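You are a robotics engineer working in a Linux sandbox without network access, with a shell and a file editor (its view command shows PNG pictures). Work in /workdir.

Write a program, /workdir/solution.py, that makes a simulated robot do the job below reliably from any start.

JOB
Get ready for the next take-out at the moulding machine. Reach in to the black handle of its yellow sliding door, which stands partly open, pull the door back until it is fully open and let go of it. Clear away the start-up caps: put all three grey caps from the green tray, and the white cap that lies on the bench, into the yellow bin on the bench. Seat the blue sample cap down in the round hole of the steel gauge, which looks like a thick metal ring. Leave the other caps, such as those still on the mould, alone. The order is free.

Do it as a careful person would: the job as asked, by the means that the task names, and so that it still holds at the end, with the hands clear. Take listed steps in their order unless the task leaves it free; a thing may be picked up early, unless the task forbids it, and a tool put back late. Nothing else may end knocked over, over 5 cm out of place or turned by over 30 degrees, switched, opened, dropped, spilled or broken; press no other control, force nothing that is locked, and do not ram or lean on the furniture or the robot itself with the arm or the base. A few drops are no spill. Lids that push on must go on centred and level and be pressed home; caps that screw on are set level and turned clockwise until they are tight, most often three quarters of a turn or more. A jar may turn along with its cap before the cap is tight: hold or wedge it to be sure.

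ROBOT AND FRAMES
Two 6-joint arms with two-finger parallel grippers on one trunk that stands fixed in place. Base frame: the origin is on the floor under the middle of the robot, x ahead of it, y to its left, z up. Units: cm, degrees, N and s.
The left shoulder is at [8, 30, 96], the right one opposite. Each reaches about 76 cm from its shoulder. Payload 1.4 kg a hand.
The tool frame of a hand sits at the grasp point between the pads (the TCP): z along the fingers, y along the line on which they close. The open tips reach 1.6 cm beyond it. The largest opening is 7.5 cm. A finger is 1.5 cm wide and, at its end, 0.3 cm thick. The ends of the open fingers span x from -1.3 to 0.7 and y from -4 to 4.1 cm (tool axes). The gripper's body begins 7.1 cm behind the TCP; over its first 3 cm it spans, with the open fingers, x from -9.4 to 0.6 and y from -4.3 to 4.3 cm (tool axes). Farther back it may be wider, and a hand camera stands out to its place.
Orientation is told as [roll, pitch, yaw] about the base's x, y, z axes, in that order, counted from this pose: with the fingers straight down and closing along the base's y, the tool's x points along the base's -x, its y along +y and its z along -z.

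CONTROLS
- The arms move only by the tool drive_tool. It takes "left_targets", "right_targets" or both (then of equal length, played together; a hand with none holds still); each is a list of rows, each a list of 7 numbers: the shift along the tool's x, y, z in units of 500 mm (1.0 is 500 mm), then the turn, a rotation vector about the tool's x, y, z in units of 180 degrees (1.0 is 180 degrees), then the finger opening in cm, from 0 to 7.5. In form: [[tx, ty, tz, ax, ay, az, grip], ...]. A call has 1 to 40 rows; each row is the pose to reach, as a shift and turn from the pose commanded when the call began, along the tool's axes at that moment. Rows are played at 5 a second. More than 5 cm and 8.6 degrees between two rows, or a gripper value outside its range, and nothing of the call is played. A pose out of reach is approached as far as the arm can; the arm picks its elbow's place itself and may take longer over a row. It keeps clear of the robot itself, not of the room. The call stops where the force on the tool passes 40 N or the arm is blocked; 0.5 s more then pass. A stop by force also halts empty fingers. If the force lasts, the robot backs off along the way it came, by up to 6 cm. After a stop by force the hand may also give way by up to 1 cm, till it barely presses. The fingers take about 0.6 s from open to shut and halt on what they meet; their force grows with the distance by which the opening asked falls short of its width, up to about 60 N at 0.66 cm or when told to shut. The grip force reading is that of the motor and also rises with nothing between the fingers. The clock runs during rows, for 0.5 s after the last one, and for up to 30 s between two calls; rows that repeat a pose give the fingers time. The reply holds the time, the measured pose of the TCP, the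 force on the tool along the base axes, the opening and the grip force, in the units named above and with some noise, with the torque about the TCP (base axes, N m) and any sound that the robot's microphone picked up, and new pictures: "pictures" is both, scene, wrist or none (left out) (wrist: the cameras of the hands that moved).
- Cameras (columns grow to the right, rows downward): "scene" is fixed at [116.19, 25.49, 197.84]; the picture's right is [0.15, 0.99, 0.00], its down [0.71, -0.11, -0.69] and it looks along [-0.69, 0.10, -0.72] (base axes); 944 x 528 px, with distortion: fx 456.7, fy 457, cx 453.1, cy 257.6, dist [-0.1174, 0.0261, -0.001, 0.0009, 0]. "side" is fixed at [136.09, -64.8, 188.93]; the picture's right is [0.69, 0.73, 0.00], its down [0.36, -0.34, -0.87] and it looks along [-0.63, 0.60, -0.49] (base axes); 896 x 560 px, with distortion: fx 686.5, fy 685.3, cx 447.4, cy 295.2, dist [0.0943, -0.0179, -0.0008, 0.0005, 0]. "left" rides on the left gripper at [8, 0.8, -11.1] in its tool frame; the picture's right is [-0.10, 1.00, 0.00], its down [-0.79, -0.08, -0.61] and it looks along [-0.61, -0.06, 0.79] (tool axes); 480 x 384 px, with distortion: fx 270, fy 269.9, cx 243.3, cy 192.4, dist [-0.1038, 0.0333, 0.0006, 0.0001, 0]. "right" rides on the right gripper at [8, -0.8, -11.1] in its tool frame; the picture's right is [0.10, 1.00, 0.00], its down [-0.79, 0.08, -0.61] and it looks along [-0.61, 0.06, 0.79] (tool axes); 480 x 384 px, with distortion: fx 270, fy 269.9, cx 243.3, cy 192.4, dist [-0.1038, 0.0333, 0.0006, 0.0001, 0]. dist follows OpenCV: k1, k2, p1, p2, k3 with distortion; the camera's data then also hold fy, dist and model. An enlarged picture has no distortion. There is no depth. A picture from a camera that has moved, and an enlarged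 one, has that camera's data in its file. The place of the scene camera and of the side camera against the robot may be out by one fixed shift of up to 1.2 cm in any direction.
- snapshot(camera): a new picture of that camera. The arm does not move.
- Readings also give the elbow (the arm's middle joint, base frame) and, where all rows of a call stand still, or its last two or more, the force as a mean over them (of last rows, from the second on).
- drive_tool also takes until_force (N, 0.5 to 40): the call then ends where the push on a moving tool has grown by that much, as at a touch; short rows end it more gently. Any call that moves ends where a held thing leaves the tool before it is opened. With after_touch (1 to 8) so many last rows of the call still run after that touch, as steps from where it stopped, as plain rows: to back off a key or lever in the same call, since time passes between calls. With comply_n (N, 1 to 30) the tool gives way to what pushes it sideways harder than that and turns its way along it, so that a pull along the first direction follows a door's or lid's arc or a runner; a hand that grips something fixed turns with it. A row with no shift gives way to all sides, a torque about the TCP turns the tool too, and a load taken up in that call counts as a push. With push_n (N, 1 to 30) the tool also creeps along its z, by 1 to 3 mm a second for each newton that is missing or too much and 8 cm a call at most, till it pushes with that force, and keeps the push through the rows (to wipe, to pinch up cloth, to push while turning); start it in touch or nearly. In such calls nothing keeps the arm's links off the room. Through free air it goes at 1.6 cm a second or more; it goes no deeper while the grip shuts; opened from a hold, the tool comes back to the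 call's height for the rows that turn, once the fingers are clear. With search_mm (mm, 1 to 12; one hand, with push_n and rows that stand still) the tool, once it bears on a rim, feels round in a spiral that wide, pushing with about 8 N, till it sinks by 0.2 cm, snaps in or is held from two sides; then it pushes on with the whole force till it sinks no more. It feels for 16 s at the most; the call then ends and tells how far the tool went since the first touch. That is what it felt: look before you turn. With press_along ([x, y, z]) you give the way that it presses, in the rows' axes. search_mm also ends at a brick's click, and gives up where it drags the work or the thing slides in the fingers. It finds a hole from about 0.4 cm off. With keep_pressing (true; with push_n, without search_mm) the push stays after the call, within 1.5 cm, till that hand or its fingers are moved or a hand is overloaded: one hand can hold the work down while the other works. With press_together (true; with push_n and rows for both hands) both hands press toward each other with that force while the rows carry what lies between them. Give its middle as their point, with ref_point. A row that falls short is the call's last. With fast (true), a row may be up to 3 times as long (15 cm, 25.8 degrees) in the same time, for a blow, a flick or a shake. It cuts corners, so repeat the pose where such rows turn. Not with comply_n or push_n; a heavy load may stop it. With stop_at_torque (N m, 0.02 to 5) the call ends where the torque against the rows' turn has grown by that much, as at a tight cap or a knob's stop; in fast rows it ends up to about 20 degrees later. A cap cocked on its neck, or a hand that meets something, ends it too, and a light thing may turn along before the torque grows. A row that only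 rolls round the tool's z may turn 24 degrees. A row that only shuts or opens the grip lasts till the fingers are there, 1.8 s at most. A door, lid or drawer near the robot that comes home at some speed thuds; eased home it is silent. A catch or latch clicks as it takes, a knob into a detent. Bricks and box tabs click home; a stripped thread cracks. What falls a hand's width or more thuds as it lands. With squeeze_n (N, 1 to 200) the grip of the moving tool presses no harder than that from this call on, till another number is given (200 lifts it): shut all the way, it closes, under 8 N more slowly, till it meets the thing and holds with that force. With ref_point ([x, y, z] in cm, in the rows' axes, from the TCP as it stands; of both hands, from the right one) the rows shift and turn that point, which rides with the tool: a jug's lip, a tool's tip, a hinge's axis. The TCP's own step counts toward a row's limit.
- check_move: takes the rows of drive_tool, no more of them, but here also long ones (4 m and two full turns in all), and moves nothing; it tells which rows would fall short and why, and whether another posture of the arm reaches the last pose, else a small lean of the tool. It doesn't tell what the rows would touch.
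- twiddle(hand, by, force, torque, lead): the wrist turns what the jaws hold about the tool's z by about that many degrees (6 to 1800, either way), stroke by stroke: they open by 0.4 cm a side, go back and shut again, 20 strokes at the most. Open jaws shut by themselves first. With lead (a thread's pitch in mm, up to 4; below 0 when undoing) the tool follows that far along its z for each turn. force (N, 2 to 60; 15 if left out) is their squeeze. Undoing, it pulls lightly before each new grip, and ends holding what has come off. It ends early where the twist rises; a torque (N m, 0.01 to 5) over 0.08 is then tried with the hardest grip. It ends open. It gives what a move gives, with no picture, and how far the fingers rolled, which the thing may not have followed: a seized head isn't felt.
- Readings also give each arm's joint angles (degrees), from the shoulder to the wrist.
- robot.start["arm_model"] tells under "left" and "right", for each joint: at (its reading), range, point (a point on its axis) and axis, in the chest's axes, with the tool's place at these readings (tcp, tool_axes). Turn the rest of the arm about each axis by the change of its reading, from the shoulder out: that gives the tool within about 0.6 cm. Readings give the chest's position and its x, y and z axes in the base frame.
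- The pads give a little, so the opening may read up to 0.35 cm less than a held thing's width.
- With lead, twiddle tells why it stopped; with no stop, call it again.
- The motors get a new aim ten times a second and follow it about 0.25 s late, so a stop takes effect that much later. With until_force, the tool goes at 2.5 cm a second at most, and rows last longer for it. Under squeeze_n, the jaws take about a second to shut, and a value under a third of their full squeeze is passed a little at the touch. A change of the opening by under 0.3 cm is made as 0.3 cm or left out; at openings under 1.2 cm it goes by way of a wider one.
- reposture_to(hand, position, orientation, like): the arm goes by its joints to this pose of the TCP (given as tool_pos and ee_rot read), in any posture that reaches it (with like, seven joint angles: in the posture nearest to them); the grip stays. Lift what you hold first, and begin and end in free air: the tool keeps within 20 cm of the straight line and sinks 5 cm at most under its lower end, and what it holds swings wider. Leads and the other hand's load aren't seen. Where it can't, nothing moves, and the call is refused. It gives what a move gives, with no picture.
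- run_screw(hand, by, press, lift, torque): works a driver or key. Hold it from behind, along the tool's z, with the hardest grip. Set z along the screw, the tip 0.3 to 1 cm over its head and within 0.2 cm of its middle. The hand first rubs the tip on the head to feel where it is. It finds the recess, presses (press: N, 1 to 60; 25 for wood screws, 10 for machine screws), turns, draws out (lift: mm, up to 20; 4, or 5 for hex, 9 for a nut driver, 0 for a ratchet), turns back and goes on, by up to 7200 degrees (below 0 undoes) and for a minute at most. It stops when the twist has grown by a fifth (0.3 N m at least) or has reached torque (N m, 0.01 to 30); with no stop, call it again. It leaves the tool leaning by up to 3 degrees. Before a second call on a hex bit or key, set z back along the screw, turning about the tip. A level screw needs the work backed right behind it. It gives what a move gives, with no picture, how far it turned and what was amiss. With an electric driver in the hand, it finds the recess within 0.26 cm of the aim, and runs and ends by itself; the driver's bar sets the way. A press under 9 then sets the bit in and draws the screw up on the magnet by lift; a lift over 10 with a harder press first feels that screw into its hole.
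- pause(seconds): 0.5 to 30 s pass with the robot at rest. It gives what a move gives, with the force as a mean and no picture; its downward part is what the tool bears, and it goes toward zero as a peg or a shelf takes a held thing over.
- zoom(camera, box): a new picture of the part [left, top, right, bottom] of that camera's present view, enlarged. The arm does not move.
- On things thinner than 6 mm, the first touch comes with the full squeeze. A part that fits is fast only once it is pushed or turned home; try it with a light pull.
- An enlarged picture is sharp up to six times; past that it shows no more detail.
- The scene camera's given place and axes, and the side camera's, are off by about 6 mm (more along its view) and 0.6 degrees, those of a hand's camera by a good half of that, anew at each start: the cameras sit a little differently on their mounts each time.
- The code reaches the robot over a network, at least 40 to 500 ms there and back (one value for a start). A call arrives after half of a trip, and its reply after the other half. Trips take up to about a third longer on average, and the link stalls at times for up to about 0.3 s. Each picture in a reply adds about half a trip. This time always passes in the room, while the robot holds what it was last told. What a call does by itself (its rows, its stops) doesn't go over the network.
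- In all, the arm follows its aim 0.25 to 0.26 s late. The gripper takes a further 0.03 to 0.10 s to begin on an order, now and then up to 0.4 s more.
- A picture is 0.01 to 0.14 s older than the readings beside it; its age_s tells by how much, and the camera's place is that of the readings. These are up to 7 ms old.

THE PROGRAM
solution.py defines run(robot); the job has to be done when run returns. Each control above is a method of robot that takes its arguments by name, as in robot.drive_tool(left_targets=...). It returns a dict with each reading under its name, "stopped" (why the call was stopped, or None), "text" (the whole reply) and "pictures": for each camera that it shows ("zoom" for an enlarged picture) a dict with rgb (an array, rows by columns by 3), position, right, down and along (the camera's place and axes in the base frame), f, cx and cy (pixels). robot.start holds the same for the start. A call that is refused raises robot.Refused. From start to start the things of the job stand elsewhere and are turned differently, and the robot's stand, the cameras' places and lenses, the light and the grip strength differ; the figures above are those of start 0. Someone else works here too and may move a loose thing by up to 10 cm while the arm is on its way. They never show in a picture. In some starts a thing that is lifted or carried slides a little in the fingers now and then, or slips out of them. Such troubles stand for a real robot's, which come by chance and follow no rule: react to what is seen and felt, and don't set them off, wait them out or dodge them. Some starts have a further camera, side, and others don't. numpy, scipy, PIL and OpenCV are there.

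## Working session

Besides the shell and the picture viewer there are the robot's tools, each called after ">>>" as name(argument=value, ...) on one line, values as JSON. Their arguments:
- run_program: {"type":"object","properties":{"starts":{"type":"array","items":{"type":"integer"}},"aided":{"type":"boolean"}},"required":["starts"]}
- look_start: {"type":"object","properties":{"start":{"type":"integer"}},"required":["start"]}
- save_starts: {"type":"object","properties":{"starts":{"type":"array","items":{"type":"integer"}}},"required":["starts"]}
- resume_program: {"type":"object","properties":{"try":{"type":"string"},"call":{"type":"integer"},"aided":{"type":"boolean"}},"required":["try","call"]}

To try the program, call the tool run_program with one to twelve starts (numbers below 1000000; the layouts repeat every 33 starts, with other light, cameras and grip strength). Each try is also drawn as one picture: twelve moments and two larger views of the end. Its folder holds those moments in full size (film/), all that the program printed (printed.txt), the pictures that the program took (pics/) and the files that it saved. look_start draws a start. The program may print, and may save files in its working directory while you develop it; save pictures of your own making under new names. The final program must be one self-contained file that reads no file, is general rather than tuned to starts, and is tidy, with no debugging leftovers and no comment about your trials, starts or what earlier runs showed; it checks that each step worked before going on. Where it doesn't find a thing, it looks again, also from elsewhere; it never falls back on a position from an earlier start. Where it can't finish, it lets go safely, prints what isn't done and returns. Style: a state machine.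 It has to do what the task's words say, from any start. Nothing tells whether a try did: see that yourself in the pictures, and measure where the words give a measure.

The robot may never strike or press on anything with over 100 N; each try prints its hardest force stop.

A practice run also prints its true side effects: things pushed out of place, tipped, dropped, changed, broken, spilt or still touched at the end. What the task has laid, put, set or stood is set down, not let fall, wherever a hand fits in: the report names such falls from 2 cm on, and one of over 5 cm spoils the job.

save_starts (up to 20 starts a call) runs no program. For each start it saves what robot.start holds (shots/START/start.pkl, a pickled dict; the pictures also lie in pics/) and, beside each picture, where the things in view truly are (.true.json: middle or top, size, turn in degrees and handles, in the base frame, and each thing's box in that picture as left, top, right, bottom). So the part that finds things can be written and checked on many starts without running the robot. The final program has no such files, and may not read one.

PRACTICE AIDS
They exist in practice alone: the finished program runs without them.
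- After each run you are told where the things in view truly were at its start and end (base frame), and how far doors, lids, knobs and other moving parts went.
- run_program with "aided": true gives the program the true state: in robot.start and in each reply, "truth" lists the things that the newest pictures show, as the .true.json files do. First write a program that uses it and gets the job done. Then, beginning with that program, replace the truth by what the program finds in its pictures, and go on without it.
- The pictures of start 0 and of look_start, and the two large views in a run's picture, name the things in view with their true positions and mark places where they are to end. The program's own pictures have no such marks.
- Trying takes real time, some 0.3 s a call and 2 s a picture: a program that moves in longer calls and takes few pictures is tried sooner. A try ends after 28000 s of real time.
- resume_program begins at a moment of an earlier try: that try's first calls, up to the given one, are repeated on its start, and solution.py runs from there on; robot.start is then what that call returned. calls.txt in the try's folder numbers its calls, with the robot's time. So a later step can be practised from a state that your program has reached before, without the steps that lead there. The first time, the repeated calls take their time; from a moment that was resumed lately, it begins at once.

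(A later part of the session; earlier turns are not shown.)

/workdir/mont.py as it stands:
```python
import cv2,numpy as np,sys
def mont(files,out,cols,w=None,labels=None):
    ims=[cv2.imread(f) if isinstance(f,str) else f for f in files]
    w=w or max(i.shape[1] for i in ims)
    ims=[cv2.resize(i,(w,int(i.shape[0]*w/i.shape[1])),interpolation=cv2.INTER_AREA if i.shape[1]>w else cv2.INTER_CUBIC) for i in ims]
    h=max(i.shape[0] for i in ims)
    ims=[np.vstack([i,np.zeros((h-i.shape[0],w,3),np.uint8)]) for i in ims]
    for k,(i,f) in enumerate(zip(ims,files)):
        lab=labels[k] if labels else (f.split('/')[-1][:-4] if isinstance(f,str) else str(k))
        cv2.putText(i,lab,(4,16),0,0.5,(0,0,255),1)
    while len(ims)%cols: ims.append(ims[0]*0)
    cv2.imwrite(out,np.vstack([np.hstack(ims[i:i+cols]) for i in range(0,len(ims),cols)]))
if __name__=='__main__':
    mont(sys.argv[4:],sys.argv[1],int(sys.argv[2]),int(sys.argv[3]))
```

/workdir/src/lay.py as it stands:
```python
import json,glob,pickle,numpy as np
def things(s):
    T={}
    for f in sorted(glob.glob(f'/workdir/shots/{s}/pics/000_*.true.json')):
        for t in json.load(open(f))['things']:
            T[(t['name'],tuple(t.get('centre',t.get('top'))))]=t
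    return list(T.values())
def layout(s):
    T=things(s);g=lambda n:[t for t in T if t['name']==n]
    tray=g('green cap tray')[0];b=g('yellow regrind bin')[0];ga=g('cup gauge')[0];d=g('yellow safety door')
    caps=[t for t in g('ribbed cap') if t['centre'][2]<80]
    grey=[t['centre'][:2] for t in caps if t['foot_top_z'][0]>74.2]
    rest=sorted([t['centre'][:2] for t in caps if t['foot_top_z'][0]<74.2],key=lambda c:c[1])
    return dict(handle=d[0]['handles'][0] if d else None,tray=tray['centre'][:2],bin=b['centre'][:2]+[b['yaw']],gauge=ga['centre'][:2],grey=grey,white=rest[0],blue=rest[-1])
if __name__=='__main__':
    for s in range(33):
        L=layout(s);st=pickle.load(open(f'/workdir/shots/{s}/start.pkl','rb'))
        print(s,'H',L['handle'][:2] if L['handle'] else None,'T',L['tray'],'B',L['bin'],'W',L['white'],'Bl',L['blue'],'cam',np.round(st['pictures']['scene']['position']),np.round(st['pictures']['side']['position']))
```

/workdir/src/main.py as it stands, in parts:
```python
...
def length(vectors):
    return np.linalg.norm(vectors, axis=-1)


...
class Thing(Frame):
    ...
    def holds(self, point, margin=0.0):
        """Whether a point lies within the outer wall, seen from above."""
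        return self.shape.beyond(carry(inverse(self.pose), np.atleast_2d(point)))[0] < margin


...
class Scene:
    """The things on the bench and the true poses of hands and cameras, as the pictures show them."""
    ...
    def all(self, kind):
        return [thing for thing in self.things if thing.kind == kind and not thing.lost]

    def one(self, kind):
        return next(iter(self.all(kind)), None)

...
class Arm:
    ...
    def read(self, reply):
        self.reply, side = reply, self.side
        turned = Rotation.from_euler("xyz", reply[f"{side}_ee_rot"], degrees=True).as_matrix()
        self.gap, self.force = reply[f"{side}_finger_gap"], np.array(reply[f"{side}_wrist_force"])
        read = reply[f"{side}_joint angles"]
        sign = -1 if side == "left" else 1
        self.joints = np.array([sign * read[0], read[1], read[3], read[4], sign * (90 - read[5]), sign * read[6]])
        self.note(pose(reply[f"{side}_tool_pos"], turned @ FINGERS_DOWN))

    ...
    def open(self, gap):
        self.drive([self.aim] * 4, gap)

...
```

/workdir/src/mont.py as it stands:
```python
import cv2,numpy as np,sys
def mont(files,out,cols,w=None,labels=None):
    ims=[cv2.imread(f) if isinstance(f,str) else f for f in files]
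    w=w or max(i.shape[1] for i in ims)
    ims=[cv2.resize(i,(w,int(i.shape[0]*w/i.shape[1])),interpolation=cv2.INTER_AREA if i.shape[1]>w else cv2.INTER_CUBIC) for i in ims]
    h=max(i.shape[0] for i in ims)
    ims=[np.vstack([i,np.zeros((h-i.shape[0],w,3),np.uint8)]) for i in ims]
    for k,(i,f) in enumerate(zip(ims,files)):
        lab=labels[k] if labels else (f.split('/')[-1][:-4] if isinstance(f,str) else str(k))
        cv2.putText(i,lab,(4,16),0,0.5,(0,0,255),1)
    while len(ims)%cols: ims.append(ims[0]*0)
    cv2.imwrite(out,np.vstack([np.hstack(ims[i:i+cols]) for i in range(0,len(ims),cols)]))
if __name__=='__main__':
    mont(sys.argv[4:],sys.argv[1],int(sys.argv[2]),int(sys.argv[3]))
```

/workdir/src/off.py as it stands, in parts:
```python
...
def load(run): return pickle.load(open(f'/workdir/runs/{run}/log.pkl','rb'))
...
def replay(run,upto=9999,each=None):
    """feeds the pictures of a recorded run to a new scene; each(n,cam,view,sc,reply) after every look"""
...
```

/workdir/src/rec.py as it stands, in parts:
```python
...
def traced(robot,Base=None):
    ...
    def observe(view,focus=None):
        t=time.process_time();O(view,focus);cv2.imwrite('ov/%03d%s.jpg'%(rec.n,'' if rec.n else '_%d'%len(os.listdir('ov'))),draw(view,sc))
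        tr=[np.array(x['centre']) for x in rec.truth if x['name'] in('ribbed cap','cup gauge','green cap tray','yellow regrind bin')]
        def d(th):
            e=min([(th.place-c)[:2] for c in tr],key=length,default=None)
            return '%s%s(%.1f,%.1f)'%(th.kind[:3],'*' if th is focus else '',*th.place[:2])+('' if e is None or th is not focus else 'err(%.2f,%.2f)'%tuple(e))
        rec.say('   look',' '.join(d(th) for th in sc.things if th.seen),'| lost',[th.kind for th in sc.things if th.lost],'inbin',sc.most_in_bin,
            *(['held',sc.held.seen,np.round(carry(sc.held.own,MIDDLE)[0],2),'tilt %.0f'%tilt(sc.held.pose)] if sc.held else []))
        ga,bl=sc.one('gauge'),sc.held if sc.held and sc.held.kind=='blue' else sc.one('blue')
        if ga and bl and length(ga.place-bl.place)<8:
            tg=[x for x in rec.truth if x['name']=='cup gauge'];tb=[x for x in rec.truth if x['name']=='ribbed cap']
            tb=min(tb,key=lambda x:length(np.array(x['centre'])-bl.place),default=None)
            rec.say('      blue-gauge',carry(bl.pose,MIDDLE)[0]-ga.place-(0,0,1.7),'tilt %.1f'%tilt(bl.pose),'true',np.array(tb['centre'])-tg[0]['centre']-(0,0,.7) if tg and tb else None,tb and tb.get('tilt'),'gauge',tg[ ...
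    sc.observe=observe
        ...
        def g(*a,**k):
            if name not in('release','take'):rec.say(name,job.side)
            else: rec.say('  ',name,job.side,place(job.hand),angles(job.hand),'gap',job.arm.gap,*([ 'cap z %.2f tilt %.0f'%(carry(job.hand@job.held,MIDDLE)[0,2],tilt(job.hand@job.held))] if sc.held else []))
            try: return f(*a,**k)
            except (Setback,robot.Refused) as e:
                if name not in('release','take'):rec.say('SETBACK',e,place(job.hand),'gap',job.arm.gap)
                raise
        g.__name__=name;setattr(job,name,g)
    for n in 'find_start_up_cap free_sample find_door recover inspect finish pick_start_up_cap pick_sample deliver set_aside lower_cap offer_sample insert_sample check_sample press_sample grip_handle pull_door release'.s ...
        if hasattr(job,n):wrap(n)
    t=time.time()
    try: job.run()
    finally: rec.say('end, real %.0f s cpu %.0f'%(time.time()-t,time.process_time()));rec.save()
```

View /workdir/v/m.png

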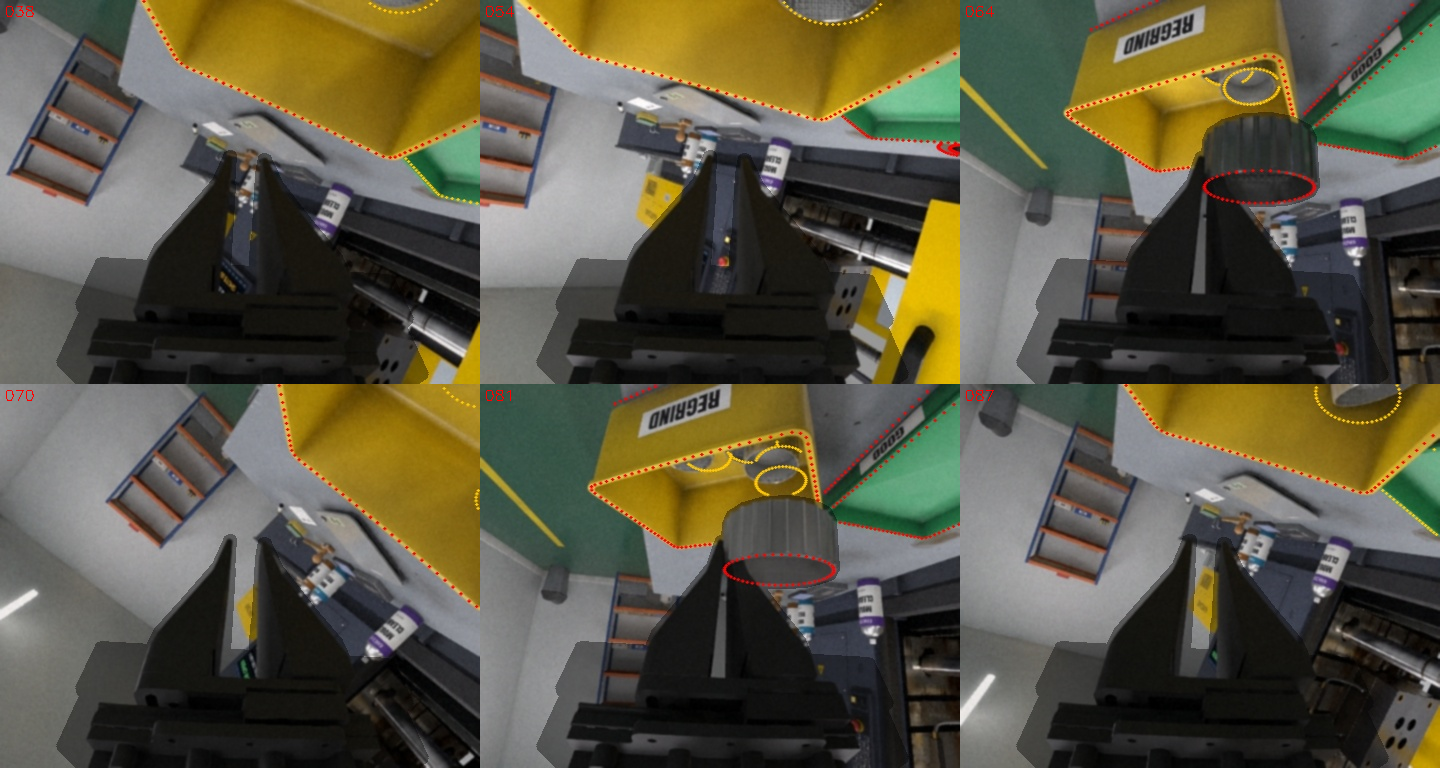

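```bash
cd /workdir; export OMP_NUM_THREADS=1 OPENBLAS_NUM_THREADS=1; cat > /tmp/d6.py <<'E'
import sys; sys.path.insert(0,'/workdir/src')
from off import *
for run in sys.argv[1:]:
    log=load(run);print(run);last=None
    for l in open(f'/workdir/runs/{run}/trace.txt'):
        if 'release' in l: print('  ',l.strip()[:130])
    for n,(name,kw,r) in enumerate(log):
        tr=r.get('truth')
        if not tr: continue
        b=[x for x in tr if x['name']=='yellow regrind bin']
        if not b: continue
        c=np.array(b[0]['centre'])
        s=[(np.round(x['centre'],1).tolist(),x.get('tilt')) for x in tr if x['name']=='ribbed cap' and length(np.array(x['centre'])[:2]-c[:2])<10 and x['centre'][2]<83]
        if s!=last and s: print('   ',n,c[:2],s)
        last=s
E
python3 /tmp/d6.py 026_start141 026_start174 026_start108 | cut -c1-220
```

```text
026_start141
   20    54    release left [ 55.93 -10.42  76.57] [-46, 44, 0] gap 0.43 cap z 75.56 tilt 3
   35   104    release right [ 74.44 -20.22  79.79] [29, 44, -20] gap 0.35 cap z 77.82 tilt 22
   51   150    release right [ 74.02 -18.27  80.11] [36, 51, -8] gap 0.43 cap z 78.52 tilt 10
   67   191    release right [ 76.43 -23.95  82.72] [21, 46, -36] gap 0.31 cap z 80.08 tilt 37
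   84   234    release right [ 72.99 -20.7   82.89] [21, 46, -15] gap 0.35 cap z 80.94 tilt 18
   139   366    release left [60.32 11.67 77.46] [-18, 48, -1] gap 5.62 cap z 75.81 tilt 0
   158   407    release left [72.88 27.11 77.87] [-9, 47, 0] gap 5.62 cap z 76.27 tilt 0
    35 [ 76.  -20.9] [([72.7, -18.3, 76.6], 21)]
    36 [ 76.  -20.9] [([73.5, -18.6, 75.7], 0)]
    51 [ 76.  -20.9] [([72.8, -16.0, 78.4], 8), ([73.5, -18.6, 75.7], 0)]
    52 [ 76.  -20.9] [([72.9, -16.1, 78.3], 0), ([73.5, -18.6, 75.7], 0)]
    67 [ 76.1 -20.9] [([73.2, -16.2, 78.5], 3), ([75.6, -22.5, 79.6], 36), ([73.9, -18.4, 75.8], 3)]
    68 [ 76.1 -20.9] [([73.2, -16.0, 78.3], 0), ([77.2, -24.4, 75.7], 0), ([73.8, -18.3, 75.7], 0)]
    84 [ 76.1 -20.9] [([74.7, -15.8, 78.4], 16), ([77.2, -24.4, 75.7], 0), ([75.7, -18.4, 75.7], 1), ([72.7, -18.3, 81.1], 16)]
    85 [ 76.1 -20.9] [([75.3, -15.4, 78.3], 1), ([77.2, -24.4, 75.7], 0), ([76.0, -18.5, 75.7], 0), ([74.2, -20.5, 79.2], 43)]
    86 [ 76.1 -20.9] [([75.3, -13.3, 77.0], 33), ([77.4, -24.9, 75.7], 0), ([76.1, -18.5, 75.7], 0), ([71.8, -20.9, 77.1], 37)]
026_start174
   19    63    release right [ 74.91 -20.42  79.66] [29, 43, -22] gap 0.31 cap z 77.12 tilt 21
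   34   107    release left [ 55.09 -10.19  76.7 ] [-46, 40, 0] gap 0.39 cap z 75.69 tilt 2
   51   163    release right [ 74.78 -18.15  80.38] [36, 49, -12] gap 0.34 cap z 78.65 tilt 12
   67   208    release right [ 76.75 -24.05  80.71] [28, 42, -38] gap 0.34 cap z 78.02 tilt 37
   84   255    release right [ 75.25 -17.57  82.19] [32, 60, -1] gap 0.31 cap z 80.91 tilt 24
   109   319    release left [71.96 26.2  77.79] [5, 44, 0] gap 5.63 cap z 75.91 tilt 1
    19 [ 76.3 -20.8] [([73.2, -18.8, 76.6], 21)]
    20 [ 76.3 -20.8] [([73.6, -18.8, 75.7], 0)]
    51 [ 76.3 -20.8] [([73.2, -16.2, 78.5], 11), ([73.6, -18.8, 75.7], 0)]
    52 [ 76.3 -20.8] [([73.6, -16.1, 78.3], 0), ([73.6, -18.8, 75.7], 0)]
    67 [ 76.2 -20.9] [([73.2, -15.1, 78.3], 0), ([75.6, -22.7, 78.2], 37), ([72.7, -17.3, 75.7], 0)]
    68 [ 76.2 -20.9] [([73.2, -15.1, 78.3], 0), ([75.5, -23.0, 75.7], 0), ([72.7, -17.3, 75.7], 0)]
    84 [ 76.2 -20.9] [([74.1, -15.0, 78.3], 5), ([75.5, -23.0, 75.7], 0), ([72.8, -17.3, 75.9], 5), ([74.5, -14.8, 81.1], 23)]
    85 [ 76.2 -20.9] [([74.3, -15.0, 78.3], 0), ([75.5, -23.0, 75.7], 0), ([72.7, -17.4, 75.7], 0), ([74.9, -14.7, 81.0], 5)]
    86 [ 76.2 -20.9] [([74.7, -14.5, 76.9], 30), ([75.5, -23.0, 75.7], 0), ([71.3, -19.0, 75.7], 0), ([75.4, -13.4, 79.4], 22)]
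026_start108
   18    53    release left [ 55.85 -11.11  76.7 ] [-45, 40, 0] gap 0.34 cap z 75.28 tilt 1
   33   106    release right [ 74.09 -20.4   79.21] [29, 42, -22] gap 0.4 cap z 77.04 tilt 22
   50   154    release right [ 74.34 -18.26  79.84] [34, 50, -9] gap 0.55 cap z 78.49 tilt 9
   68   200    release right [ 74.61 -17.88  82.22] [34, 58, -6] gap 0.34 cap z 80.85 tilt 21
   84   246    release right [ 76.09 -23.84  80.53] [28, 41, -37] gap 0.34 cap z 77.91 tilt 38
   109   310    release left [71.54 25.72 77.8 ] [-11, 47, 0] gap 5.61 cap z 76.03 tilt 2
    33 [ 76.2 -20.8] [([72.9, -18.6, 76.9], 21)]
    34 [ 76.2 -20.8] [([73.3, -18.3, 75.7], 0)]
    50 [ 76.2 -20.8] [([72.8, -16.2, 78.6], 9), ([73.3, -18.3, 75.7], 0)]
    51 [ 76.2 -20.8] [([73.0, -16.2, 78.3], 0), ([73.3, -18.3, 75.7], 0)]
    68 [ 76.2 -20.8] [([73.5, -15.7, 78.3], 8), ([73.9, -15.2, 81.1], 20), ([73.4, -18.2, 75.9], 5)]
    69 [ 76.2 -20.8] [([73.2, -15.9, 78.3], 0), ([73.7, -15.5, 81.0], 15), ([73.4, -18.3, 75.7], 1)]
    70 [ 76.2 -20.8] [([73.2, -15.9, 78.3], 0), ([73.9, -15.4, 80.9], 0), ([73.4, -18.3, 75.7], 0)]
    84 [ 76.1 -20.8] [([72.9, -14.8, 78.3], 0), ([73.6, -14.4, 80.9], 0), ([72.6, -17.0, 75.7], 0), ([74.8, -22.5, 77.3], 37)]
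    85 [ 76.1 -20.8] [([72.9, -14.8, 78.3], 0), ([73.6, -14.4, 80.9], 0), ([72.6, -17.0, 75.7], 0), ([75.7, -22.6, 75.7], 0)]
```

```bash
cd /workdir; export OMP_NUM_THREADS=1 OPENBLAS_NUM_THREADS=1; cat > /tmp/d7.py <<'E'
import sys; sys.path.insert(0,'/workdir/src')
from off import *
nb=Scene.note_binned
def note(self,places):
    if places: print('      seen',np.round(places,1).tolist())
    nb(self,places)
Scene.note_binned=note
last=[None]
def each(n,cam,v,sc,r):
    s=[np.round(c.place,1).tolist() for c in sc.all('binned')]
    if s!=last[0]:
        b=sc.one('bin');print(n,cam,s,'| true',[np.round(x['centre'],1).tolist() for x in r.get('truth',[]) if x['name']=='ribbed cap' and b.holds(np.array(x['centre'])) and x['centre'][2]<83])
    last[0]=s
for run in sys.argv[1:]:
    print(run);replay(run,90,each) 
E
python3 /tmp/d7.py 026_start174 026_start108 026_start141| cut -c1-260
```

```text
026_start174
8 right [] | true []
22 right [[74.5, -18.4, 74.4]] | true [[73.6, -18.8, 75.7]]
25 left [[74.4, -18.4, 74.4]] | true [[73.6, -18.8, 75.7]]
39 right [[74.3, -18.4, 74.4]] | true [[73.6, -18.8, 75.7]]
48 right [[74.3, -18.5, 74.4]] | true [[73.6, -18.8, 75.7]]
50 right [[74.4, -18.5, 74.4]] | true [[73.6, -18.8, 75.7]]
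54 right [[74.4, -18.5, 74.4], [73.6, -16.0, 77.0]] | true [[73.6, -16.1, 78.3], [73.6, -18.8, 75.7]]
58 right [[74.4, -18.5, 74.4], [73.5, -16.0, 77.0]] | true [[73.6, -16.1, 78.3], [73.6, -18.8, 75.7]]
64 right [[74.4, -18.5, 74.4], [73.6, -16.0, 77.0]] | true [[73.6, -16.1, 78.3], [73.6, -18.8, 75.7]]
      seen [[76.1, -13.5, 74.4]]
66 right [[74.4, -18.5, 74.4], [76.1, -13.5, 74.4]] | true [[73.6, -16.1, 78.3], [73.6, -18.8, 75.7]]
70 right [[74.4, -18.5, 74.4], [76.1, -13.5, 74.4], [76.6, -22.5, 77.0]] | true [[73.2, -15.1, 78.3], [75.5, -23.0, 75.7], [72.7, -17.3, 75.7]]
72 right [[74.4, -18.5, 74.4], [76.1, -13.5, 74.4], [76.7, -22.5, 77.0]] | true [[73.2, -15.1, 78.3], [75.5, -23.0, 75.7], [72.7, -17.3, 75.7]]
74 right [[74.4, -18.5, 74.4], [76.1, -13.5, 74.4], [76.6, -22.5, 77.0]] | true [[73.2, -15.1, 78.3], [75.5, -23.0, 75.7], [72.7, -17.3, 75.7]]
87 right [[74.4, -18.5, 74.4], [76.1, -13.5, 74.4], [76.6, -22.5, 77.0], [74.8, -14.6, 77.0]] | true [[74.7, -14.5, 76.9], [75.5, -23.0, 75.7], [71.3, -19.0, 75.7], [75.4, -13.4, 79.4]]
026_start108
7 left [] | true []
      seen [[73.5, -18.1, 74.4]]
36 right [[73.5, -18.1, 74.4]] | true [[73.3, -18.3, 75.7]]
      seen [[75.9, -13.1, 74.4]]
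53 right [[73.5, -18.1, 74.4], [75.9, -13.1, 74.4]] | true [[73.0, -16.2, 78.3], [73.3, -18.3, 75.7]]
55 right [[73.5, -18.0, 74.4], [75.9, -13.1, 74.4]] | true [[73.0, -16.2, 78.3], [73.3, -18.3, 75.7]]
71 right [[73.5, -18.0, 74.4], [75.9, -13.1, 74.4], [73.5, -15.1, 77.0]] | true [[73.2, -15.9, 78.3], [73.9, -15.4, 80.9], [73.4, -18.3, 75.7]]
      seen [[76.0, -22.2, 74.4]]
87 right [[73.5, -18.0, 74.4], [75.9, -13.1, 74.4], [73.5, -15.1, 77.0], [76.0, -22.2, 74.4]] | true [[72.9, -14.8, 78.3], [73.6, -14.4, 80.9], [72.6, -17.0, 75.7], [75.7, -22.6, 75.7]]
      seen [[75.6, -22.4, 74.4], [74.9, -11.8, 74.4]]
89 scene [[73.5, -18.1, 74.4], [74.9, -11.8, 74.4], [73.4, -15.2, 77.0], [75.6, -22.4, 77.0]] | true [[72.9, -14.8, 78.3], [73.6, -14.4, 80.9], [72.6, -17.0, 75.7], [75.7, -22.6, 75.7]]
026_start141
7 left [] | true []
38 right [[73.8, -18.0, 74.4]] | true [[73.5, -18.6, 75.7]]
54 right [[73.8, -18.0, 74.4], [72.9, -15.8, 77.0]] | true [[72.9, -16.1, 78.3], [73.5, -18.6, 75.7]]
58 right [[73.9, -18.0, 74.4], [72.9, -15.8, 77.0]] | true [[72.9, -16.1, 78.3], [73.5, -18.6, 75.7]]
      seen [[75.5, -13.7, 74.4]]
66 right [[73.8, -18.0, 74.4], [75.5, -13.7, 77.0]] | true [[72.9, -16.1, 78.3], [73.5, -18.6, 75.7]]
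70 right [[73.8, -18.0, 74.4], [75.5, -13.7, 77.0], [76.5, -22.4, 74.4]] | true [[73.2, -16.0, 78.3], [77.2, -24.4, 75.7], [73.8, -18.3, 75.7]]
72 right [[73.9, -18.0, 74.4], [75.6, -13.7, 77.0], [76.6, -22.4, 74.4]] | true [[73.2, -16.0, 78.3], [77.2, -24.4, 75.7], [73.8, -18.3, 75.7]]
75 right [[73.8, -18.0, 74.4], [75.5, -13.7, 77.0], [76.5, -22.4, 74.4]] | true [[73.2, -16.0, 78.3], [77.2, -24.4, 75.7], [73.8, -18.3, 75.7]]
81 right [[73.8, -17.9, 74.4], [75.5, -13.7, 77.0], [76.5, -22.4, 74.4]] | true [[73.2, -16.0, 78.3], [77.2, -24.4, 75.7], [73.8, -18.3, 75.7]]
87 right [[73.8, -17.9, 74.4], [75.5, -13.7, 77.0], [76.5, -22.4, 74.4], [73.0, -18.3, 77.0]] | true [[75.3, -13.3, 77.0], [77.4, -24.9, 75.7], [76.1, -18.5, 75.7], [71.8, -20.9, 77.1]]
```

```bash
cd /workdir; export OMP_NUM_THREADS=1 OPENBLAS_NUM_THREADS=1; ls runs | cut -c1-3 | uniq -c | tr '\n' ' '; echo; cat > /tmp/d8.py <<'E'
import sys,glob,re; sys.path.insert(0,'/workdir/src')
from off import *
for f in sorted(glob.glob('/workdir/runs/02[0-9]_*/trace.txt')):
    L=open(f).read().split('\n');run=f.split('/')[-2];log=None
    for i,l in enumerate(L):
        if 'insert_sample' in l:
            bg=[x for x in L[i:i+6] if 'blue-gauge' in x]
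            if len(bg)<2: continue
            def parse(x):
                v=[np.array(y.replace(',',' ').split(),float) for y in re.findall(r'\[([^\]]*)\]',x)]
                return int(x.split()[0]),v
            try:
                (n0,a),(n1,b)=map(parse,bg[:2]);a[3];b[3]
            except Exception: continue
            log=log or load(run);h=l.split()[-1];r=log[n0-1][2]
            ok=not any('SETBACK' in x for x in L[i:i+6])
            print(run[:3],run[9:].rjust(3),'OK ' if ok else 'BAD',h[0],'q',np.round(r[h+'_joint angles'])[[0,1,3,4,5,6]].astype(int),'est',a[0],'true',a[1],'| after',b[0],b[1],'gauge moved',(b[2]-a[2])[:2])
E
python3 /tmp/d8.py | cut -c1-220
```

```text
      1 003       1 004       1 005       1 006       1 007       1 008       1 009       1 010       1 011       8 012       1 013       2 014       1 015       1 016       6 017      10 018       1 019       1 020       1 021      12 022      12 023      12 024      12 025      12 026 
022  34 OK  l q [-16  57  61  38  74   8] est [ 0.01 -0.25  3.39] true [ 0.  -0.3  3.4] | after [ 0.06  0.06  0.19] [ 0.   0.   0.3] gauge moved [-0.1  0.2]
022  38 OK  l q [-19  52  70  42  75   6] est [ 0.06 -0.44  3.45] true [ 0.  -0.5  3.6] | after [ 0.07  0.07  0.15] [ 0.   0.   0.3] gauge moved [-0.1  0.1]
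022  39 OK  l q [-16  60  57  42  75   9] est [-0.01 -0.24  3.21] true [ 0.  -0.3  3.2] | after [-0.07  0.    0.16] [ 0.   0.   0.2] gauge moved [-0.1  0.1]
022  40 OK  l q [-17  54  66  39 104 -10] est [ 0.06  0.05  3.35] true [ 0.   0.   3.4] | after [-0.1  -0.03  0.48] [ 0.   0.   0.5] gauge moved [ 0.  -0.2]
022  41 OK  l q [-26  55  64  44  74   7] est [ 0.15 -0.28  3.52] true [ 0.2 -0.3  3.5] | after [-0.    0.07  0.05] [ 0.   0.   0.1] gauge moved [-0.1  0.1]
022  42 BAD l q [  0  68  50  12  82  20] est [ 0.07 -0.14  3.43] true [ 0.3 -0.2  3.4] | after [ 0.02 -0.05  1.56] [ 0.1  0.   1.6] gauge moved [ 0.1  0. ]
022  42 OK  l q [  6  68  50  11  96 -17] est [ 0.22  0.31  3.44] true [ 0.3  0.4  3.4] | after [-0.08 -0.03  0.29] [ 0.   0.   0.3] gauge moved [-0.2 -0.5]
022  44 OK  l q [-24  57  61  48  74   6] est [ 0.26 -0.2   3.51] true [ 0.3 -0.2  3.5] | after [-0.03  0.06  0.28] [ 0.   0.   0.3] gauge moved [-0.1  0.1]
022  46 OK  l q [ -1  41  90  33 106  -5] est [-0.07  0.17  3.2 ] true [-0.1  0.2  3.3] | after [-0.05 -0.02  0.21] [ 0.   0.   0.2] gauge moved [ 0.  -0.2]
022  48 OK  l q [-26  47  78  38  74   5] est [ 0.25 -0.21  3.37] true [ 0.2 -0.2  3.5] | after [ 0.07  0.11  0.08] [ 0.   0.   0.2] gauge moved [-0.1  0.1]
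022  55 OK  l q [-17  57  65  25 102 -13] est [ 0.24  0.15  3.51] true [ 0.3  0.2  3.5] | after [-0.03  0.    0.34] [ 0.   0.   0.3] gauge moved [ 0.  -0.1]
022  58 OK  l q [  0  57  69   8  81  13] est [-0.23 -0.34  3.32] true [-0.1 -0.4  3.3] | after [-0.08  0.04  0.33] [ 0.   0.   0.3] gauge moved [ 0.   0.2]
022  62 OK  l q [-7 72 45 12 80 17] est [-0.43 -0.4   2.55] true [-0.2 -0.4  2.5] | after [-0.07  0.04  0.21] [ 0.   0.   0.2] gauge moved [-0.1  0.3]
024  67 OK  l q [-16  57  59  41  73   5] est [ 0.   -0.45  3.39] true [ 0.  -0.5  3.4] | after [-0.05  0.    0.1 ] [ 0.   0.   0.1] gauge moved [-0.1  0.3]
024  69 OK  l q [-31  42  91  19  77  11] est [ 0.43 -0.2   3.49] true [ 0.5 -0.3  3.5] | after [-0.02  0.    0.12] [ 0.  -0.1  0.1] gauge moved [-0.1  0.1]
024  70 OK  l q [-17  59  58  37 104 -13] est [ 0.05  0.27  3.49] true [ 0.   0.2  3.5] | after [ 1.66  0.27  0.31] [ 0.   0.   0.3] gauge moved [ 0.  -0.1]
024  71 OK  l q [ -6  54  65  47 110  -2] est [-0.12  0.48  3.34] true [-0.2  0.5  3.4] | after [-0.06 -0.01  0.08] [ 0.   0.   0.1] gauge moved [ 0.  -0.2]
024  72 OK  l q [-16  60  57  41  76  11] est [ 0.1  -0.19  3.57] true [ 0.1 -0.2  3.6] | after [ 0.04  0.05  0.42] [-0.1  0.   0.5] gauge moved [ 0.   0.1]
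024  73 OK  l q [-16  48  78  34  96 -71] est [ 0.33  0.04  3.66] true [ 0.3  0.   3.7] | after [-0.    0.08  0.71] [ 0.   0.   0.6] gauge moved [-0.4 -0.2]
024  74 OK  l q [-14  55  65  43 106  -8] est [-0.07  0.18  3.44] true [ 0.   0.2  3.4] | after [-0.05 -0.01  0.2 ] [ 0.   0.   0.2] gauge moved [ 0.  -0.1]
024  77 OK  l q [-24  56  61  48  74   7] est [ 0.14 -0.23  3.55] true [ 0.2 -0.2  3.5] | after [-0.12  0.03  0.26] [ 0.   0.1  0.3] gauge moved [ 0.  0.]
024  78 OK  l q [-16  61  59  20 100 -18] est [-0.13  0.13  2.99] true [-0.2  0.1  3. ] | after [ 0.06  0.02  0.72] [ 0.   0.   0.7] gauge moved [ 0.1 -1. ]
024  79 BAD l q [-19  55  70  61  77  62] est [-0.3   0.04  3.45] true [-0.4  0.1  3.4] | after [ 1.38 -0.16  1.72] [ 1.4 -0.2  1.8] gauge moved [ 0.3 -0.1]
024  79 BAD l q [-17  62  56  69  77  40] est [-0.16  0.25  3.36] true [-0.1  0.3  3.2] | after [ 0.89 -0.92  1.92] [ 0.9 -0.9  1.8] gauge moved [ 0.6 -0.3]
024  79 OK  l q [-15  41  92  30  75  21] est [ 0.2  -0.18  3.37] true [ 0.3 -0.1  3.4] | after [ 0.02  0.01  0.86] [ 0.   0.   0.9] gauge moved [-0.1  0.2]
026 101 OK  l q [-7 56 62 40 75 10] est [ 0.05 -0.35  3.42] true [ 0.  -0.4  3.4] | after [-0.07  0.05  0.36] [ 0.   0.   0.4] gauge moved [-0.1  0.2]
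026 108 OK  l q [  7  68  51  12  98 -14] est [-0.06  0.32  3.03] true [ 0.   0.3  3. ] | after [-0.1   0.    0.21] [ 0.   0.   0.2] gauge moved [-0.1 -0.3]
026 118 OK  l q [-33  46  80  35  75   6] est [ 0.22 -0.16  3.44] true [ 0.3 -0.2  3.4] | after [ 0.02  0.07  0.08] [ 0.  -0.1  0.2] gauge moved [ 0.   0.1]
026 124 BAD l q [  0  58  67   8  80  13] est [ 0.06 -0.22  3.6 ] true [ 0.2 -0.3  3.5] | after [ 0.11 -0.1   1.6 ] [ 0.2 -0.1  1.6] gauge moved [ 0.2  0.1]
026 124 OK  l q [  8  57  70   5  98 -20] est [ 0.17  0.27  3.59] true [ 0.3  0.2  3.5] | after [ 0.08 -0.07  0.59] [ 0.  -0.1  0.5] gauge moved [-0.1 -0.3]
026 134 OK  l q [-7 56 65 38 76 10] est [ 0.07 -0.19  2.95] true [ 0.1 -0.2  2.9] | after [ 1.52  0.02  0.44] [-0.1  0.   0.5] gauge moved [ 0.   0.1]
026 141 BAD l q [-1 68 53  9 80 18] est [ 0.06 -0.23  3.34] true [ 0.3 -0.3  3.3] | after [ 0.   -0.06  1.54] [ 0.1 -0.1  1.5] gauge moved [ 0.3  0.1]
026 141 BAD l q [  6  68  52   9  97 -15] est [ 0.12  0.34  3.42] true [ 0.4  0.3  3.4] | after [ 0.19  0.23  1.62] [ 0.5  0.2  1.6] gauge moved [ 0.2 -0.2]
026 141 BAD l q [  0  68  54   7  83  22] est [ 0.2  -0.26  3.51] true [ 0.5 -0.3  3.5] | after [ 0.28 -0.11  1.65] [ 0.5 -0.1  1.6] gauge moved [ 0.4  1.7]
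026 141 OK  l q [  5  70  48  10  98 -14] est [-0.02  0.35  3.26] true [ 0.2  0.4  3.2] | after [ 0.1  -0.01  0.45] [ 0.   0.   0.4] gauge moved [ 0.3 -0.7]
026 154 OK  l q [-26  56  67  23  78  13] est [ 0.47 -0.19  3.43] true [ 0.4 -0.2  3.4] | after [-0.07  0.01  0.29] [ 0.   0.   0.3] gauge moved [-0.1  0.2]
026 157 OK  l q [  0  59  65  10  81  14] est [-0.04 -0.19  3.39] true [ 0.1 -0.2  3.4] | after [ 0.03 -0.    0.14] [ 0.   0.   0.1] gauge moved [ 0.   0.2]
026 161 OK  l q [-7 71 47 10 80 17] est [ 0.04 -0.39  3.54] true [ 0.2 -0.4  3.5] | after [-0.04  0.02  0.3 ] [ 0.   0.   0.3] gauge moved [-0.1  0.4]
026 174 OK  l q [-1 69 48 14 80 18] est [ 0.07 -0.18  3.46] true [ 0.3 -0.2  3.4] | after [-0.11  0.03  0.14] [ 0.   0.   0.1] gauge moved [ 0.   0.1]
026 190 OK  l q [  0  63  54  22  79  11] est [-0.11 -0.36  3.36] true [ 0.  -0.4  3.3] | after [ 0.03 -0.01  0.12] [ 0.   0.   0.1] gauge moved [ 0.   0.2]
026 194 OK  l q [-7 72 46  8 80 16] est [ 0.05 -0.31  3.26] true [ 0.3 -0.3  3.2] | after [ 0.1   0.06  0.44] [ 0.1  0.1  0.4] gauge moved [ 0.   0.1]
```

```bash
cd /workdir; cat src/exp.py | head -60; cat src/fault.py; cat /tmp/sol_fault.py; cat /tmp/ed.py; cat build.py; cat src/lay.py | head -30
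```

```text
import sys;sys.path.insert(0,'/workdir/src')
from off import *
import rec
def revive(job,run,n,side):
    """give a Job the scene of a recorded run at call n"""
    robot=job.robot;f=f'/tmp/scene_{run}_{n}.pkl';import os
    if not os.path.exists(f):
        sc=replay(run,n);sc=sc[0] if isinstance(sc,tuple) else sc;pickle.dump(sc,open(f,'wb'))
    sc=pickle.load(open(f,'rb'))
    for t in sc.things+[sc.held]:
        if t: t.shape=SHAPES.get(t.kind,CAP)
    job.scene,job.arms,job.side=sc,sc.arms,side
    for h,a in sc.arms.items():
        a.robot=robot;a.read(robot.start);a.aim,a.aim_known=a.pose,False
        a.grip=0.0 if sc.held and sc.held.parent is sc.hands[h] else float(np.clip(a.gap,0,7.5))
    job.cap=sc.held
    job.first_places['door']=sc.door.place
def truth(job):
    T=job.robot.truth;g=[x for x in T if x['name']=='cup gauge'][0];b=min([x for x in T if x['name']=='ribbed cap'],key=lambda x:length(np.array(x['centre'])-g['centre']))
    return np.array(b['centre'])-g['centre']-(0,0,.7),b.get('tilt'),g['centre'][:2]
K=np.array([80,80,80,15,15,15.])
def give(side,q,F):
    T=tool_pose(side,q);J=(place(tool_pose(side,q+np.eye(6)*.01))-place(T))/100/np.radians(.01)
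    return np.degrees(J@F/K)
import os,numpy as np
class Faulty:
    """development only: hides the side camera and lets a carried cap go once"""
    def __init__(s,robot,plan,side=False):
        s.robot,s.Refused,s.plan=robot,robot.Refused,plan;s.start=dict(robot.start)
        if not side: s.start['pictures']={k:v for k,v in robot.start['pictures'].items() if k!='side'}
        s.takes,s.calls,s.gap=0,0,0
    def __getattr__(s,name): return getattr(s.robot,name)
    def drive_tool(s,**kw):
        key=next(k for k in kw if k.endswith('_targets'));rows=[list(r) for r in kw[key]]
        if 'squeeze_n' in kw: s.takes+=1;s.calls=0
        elif rows[-1][6]==0 and len(rows)>5:
            s.calls+=1
            for take,call,share in s.plan:
                if (take,call)==(s.takes,s.calls):
                    k=min(int(share*len(rows)),len(rows)-4)
                    for r in rows[k:k+3]: r[6]=min(s.gap+1.4,7.5)
                    rows+=[rows[-1]]*min(3,40-len(rows));print('FAULT',take,call,k,len(rows))
        r=s.robot.drive_tool(**{**kw,key:rows});s.gap=r[key[:-8]+'_finger_gap']
        return r
import sys,os;sys.path.insert(0,'/workdir/src')
from rec import traced
from fault import Faulty
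PLANS={67:[(1,1,.8),(6,1,.8)],69:[(2,2,.5),(6,2,.5)],70:[(1,3,.5),(6,3,.6)],71:[(4,2,.3),(6,4,.3)],72:[(3,2,.8),(6,2,.9)],73:[(1,2,.2),(6,3,.9)],
       74:[(2,3,.2),(6,2,.2)],76:[(4,3,.8),(5,3,.5)],77:[(1,2,.6),(2,2,.6)],78:[(5,3,.3)],79:[(3,4,.2),(5,4,.6)],81:[(4,1,.9),(6,5,.2)]}
def run(robot):
    traced(Faulty(robot,PLANS[int(os.getcwd().split('start')[-1])]))
import re
def sub(f,a,b,n=1):
    s=open(f).read();assert s.count(a)>=1,(f,a);assert n==0 or s.count(a)==n,(f,a,s.count(a));open(f,'w').write(s.replace(a,b))
def cut(f,a,b,new):
    s=open(f).read();i=s.index(a);j=s.index(b,i) if b else len(s);open(f,'w').write(s[:i]+new+s[j:])
G,V,D,S,A,P,J=['/workdir/parts/'+n for n in '1_geometry.py 2_vision.py 3_door.py 4_scene.py 5_arm.py 6_plan.py 7_job.py'.split()]
import glob,sys
open('/workdir/src/main.py','w').write(''.join(open(f).read() for f in sorted(glob.glob('/workdir/parts/*.py'))))
import json,glob,pickle,numpy as np
def things(s):
    T={}
    for f in sorted(glob.glob(f'/workdir/shots/{s}/pics/000_*.true.json')):
        for t in json.load(open(f))['things']:
            T[(t['name'],tuple(t.get('centre',t.get('top'))))]=t
    return list(T.values())
def layout(s):
    T=things(s);g=lambda n:[t for t in T if t['name']==n]
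    tray=g('green cap tray')[0];b=g('yellow regrind bin')[0];ga=g('cup gauge')[0];d=g('yellow safety door')
    caps=[t for t in g('ribbed cap') if t['centre'][2]<80]
    grey=[t['centre'][:2] for t in caps if t['foot_top_z'][0]>74.2]
    rest=sorted([t['centre'][:2] for t in caps if t['foot_top_z'][0]<74.2],key=lambda c:c[1])
    return dict(handle=d[0]['handles'][0] if d else None,tray=tray['centre'][:2],bin=b['centre'][:2]+[b['yaw']],gauge=ga['centre'][:2],grey=grey,white=rest[0],blue=rest[-1])
if __name__=='__main__':
    for s in range(33):
        L=layout(s);st=pickle.load(open(f'/workdir/shots/{s}/start.pkl','rb'))
        print(s,'H',L['handle'][:2] if L['handle'] else None,'T',L['tray'],'B',L['bin'],'W',L['white'],'Bl',L['blue'],'cam',np.round(st['pictures']['scene']['position']),np.round(st['pictures']['side']['position']))
```

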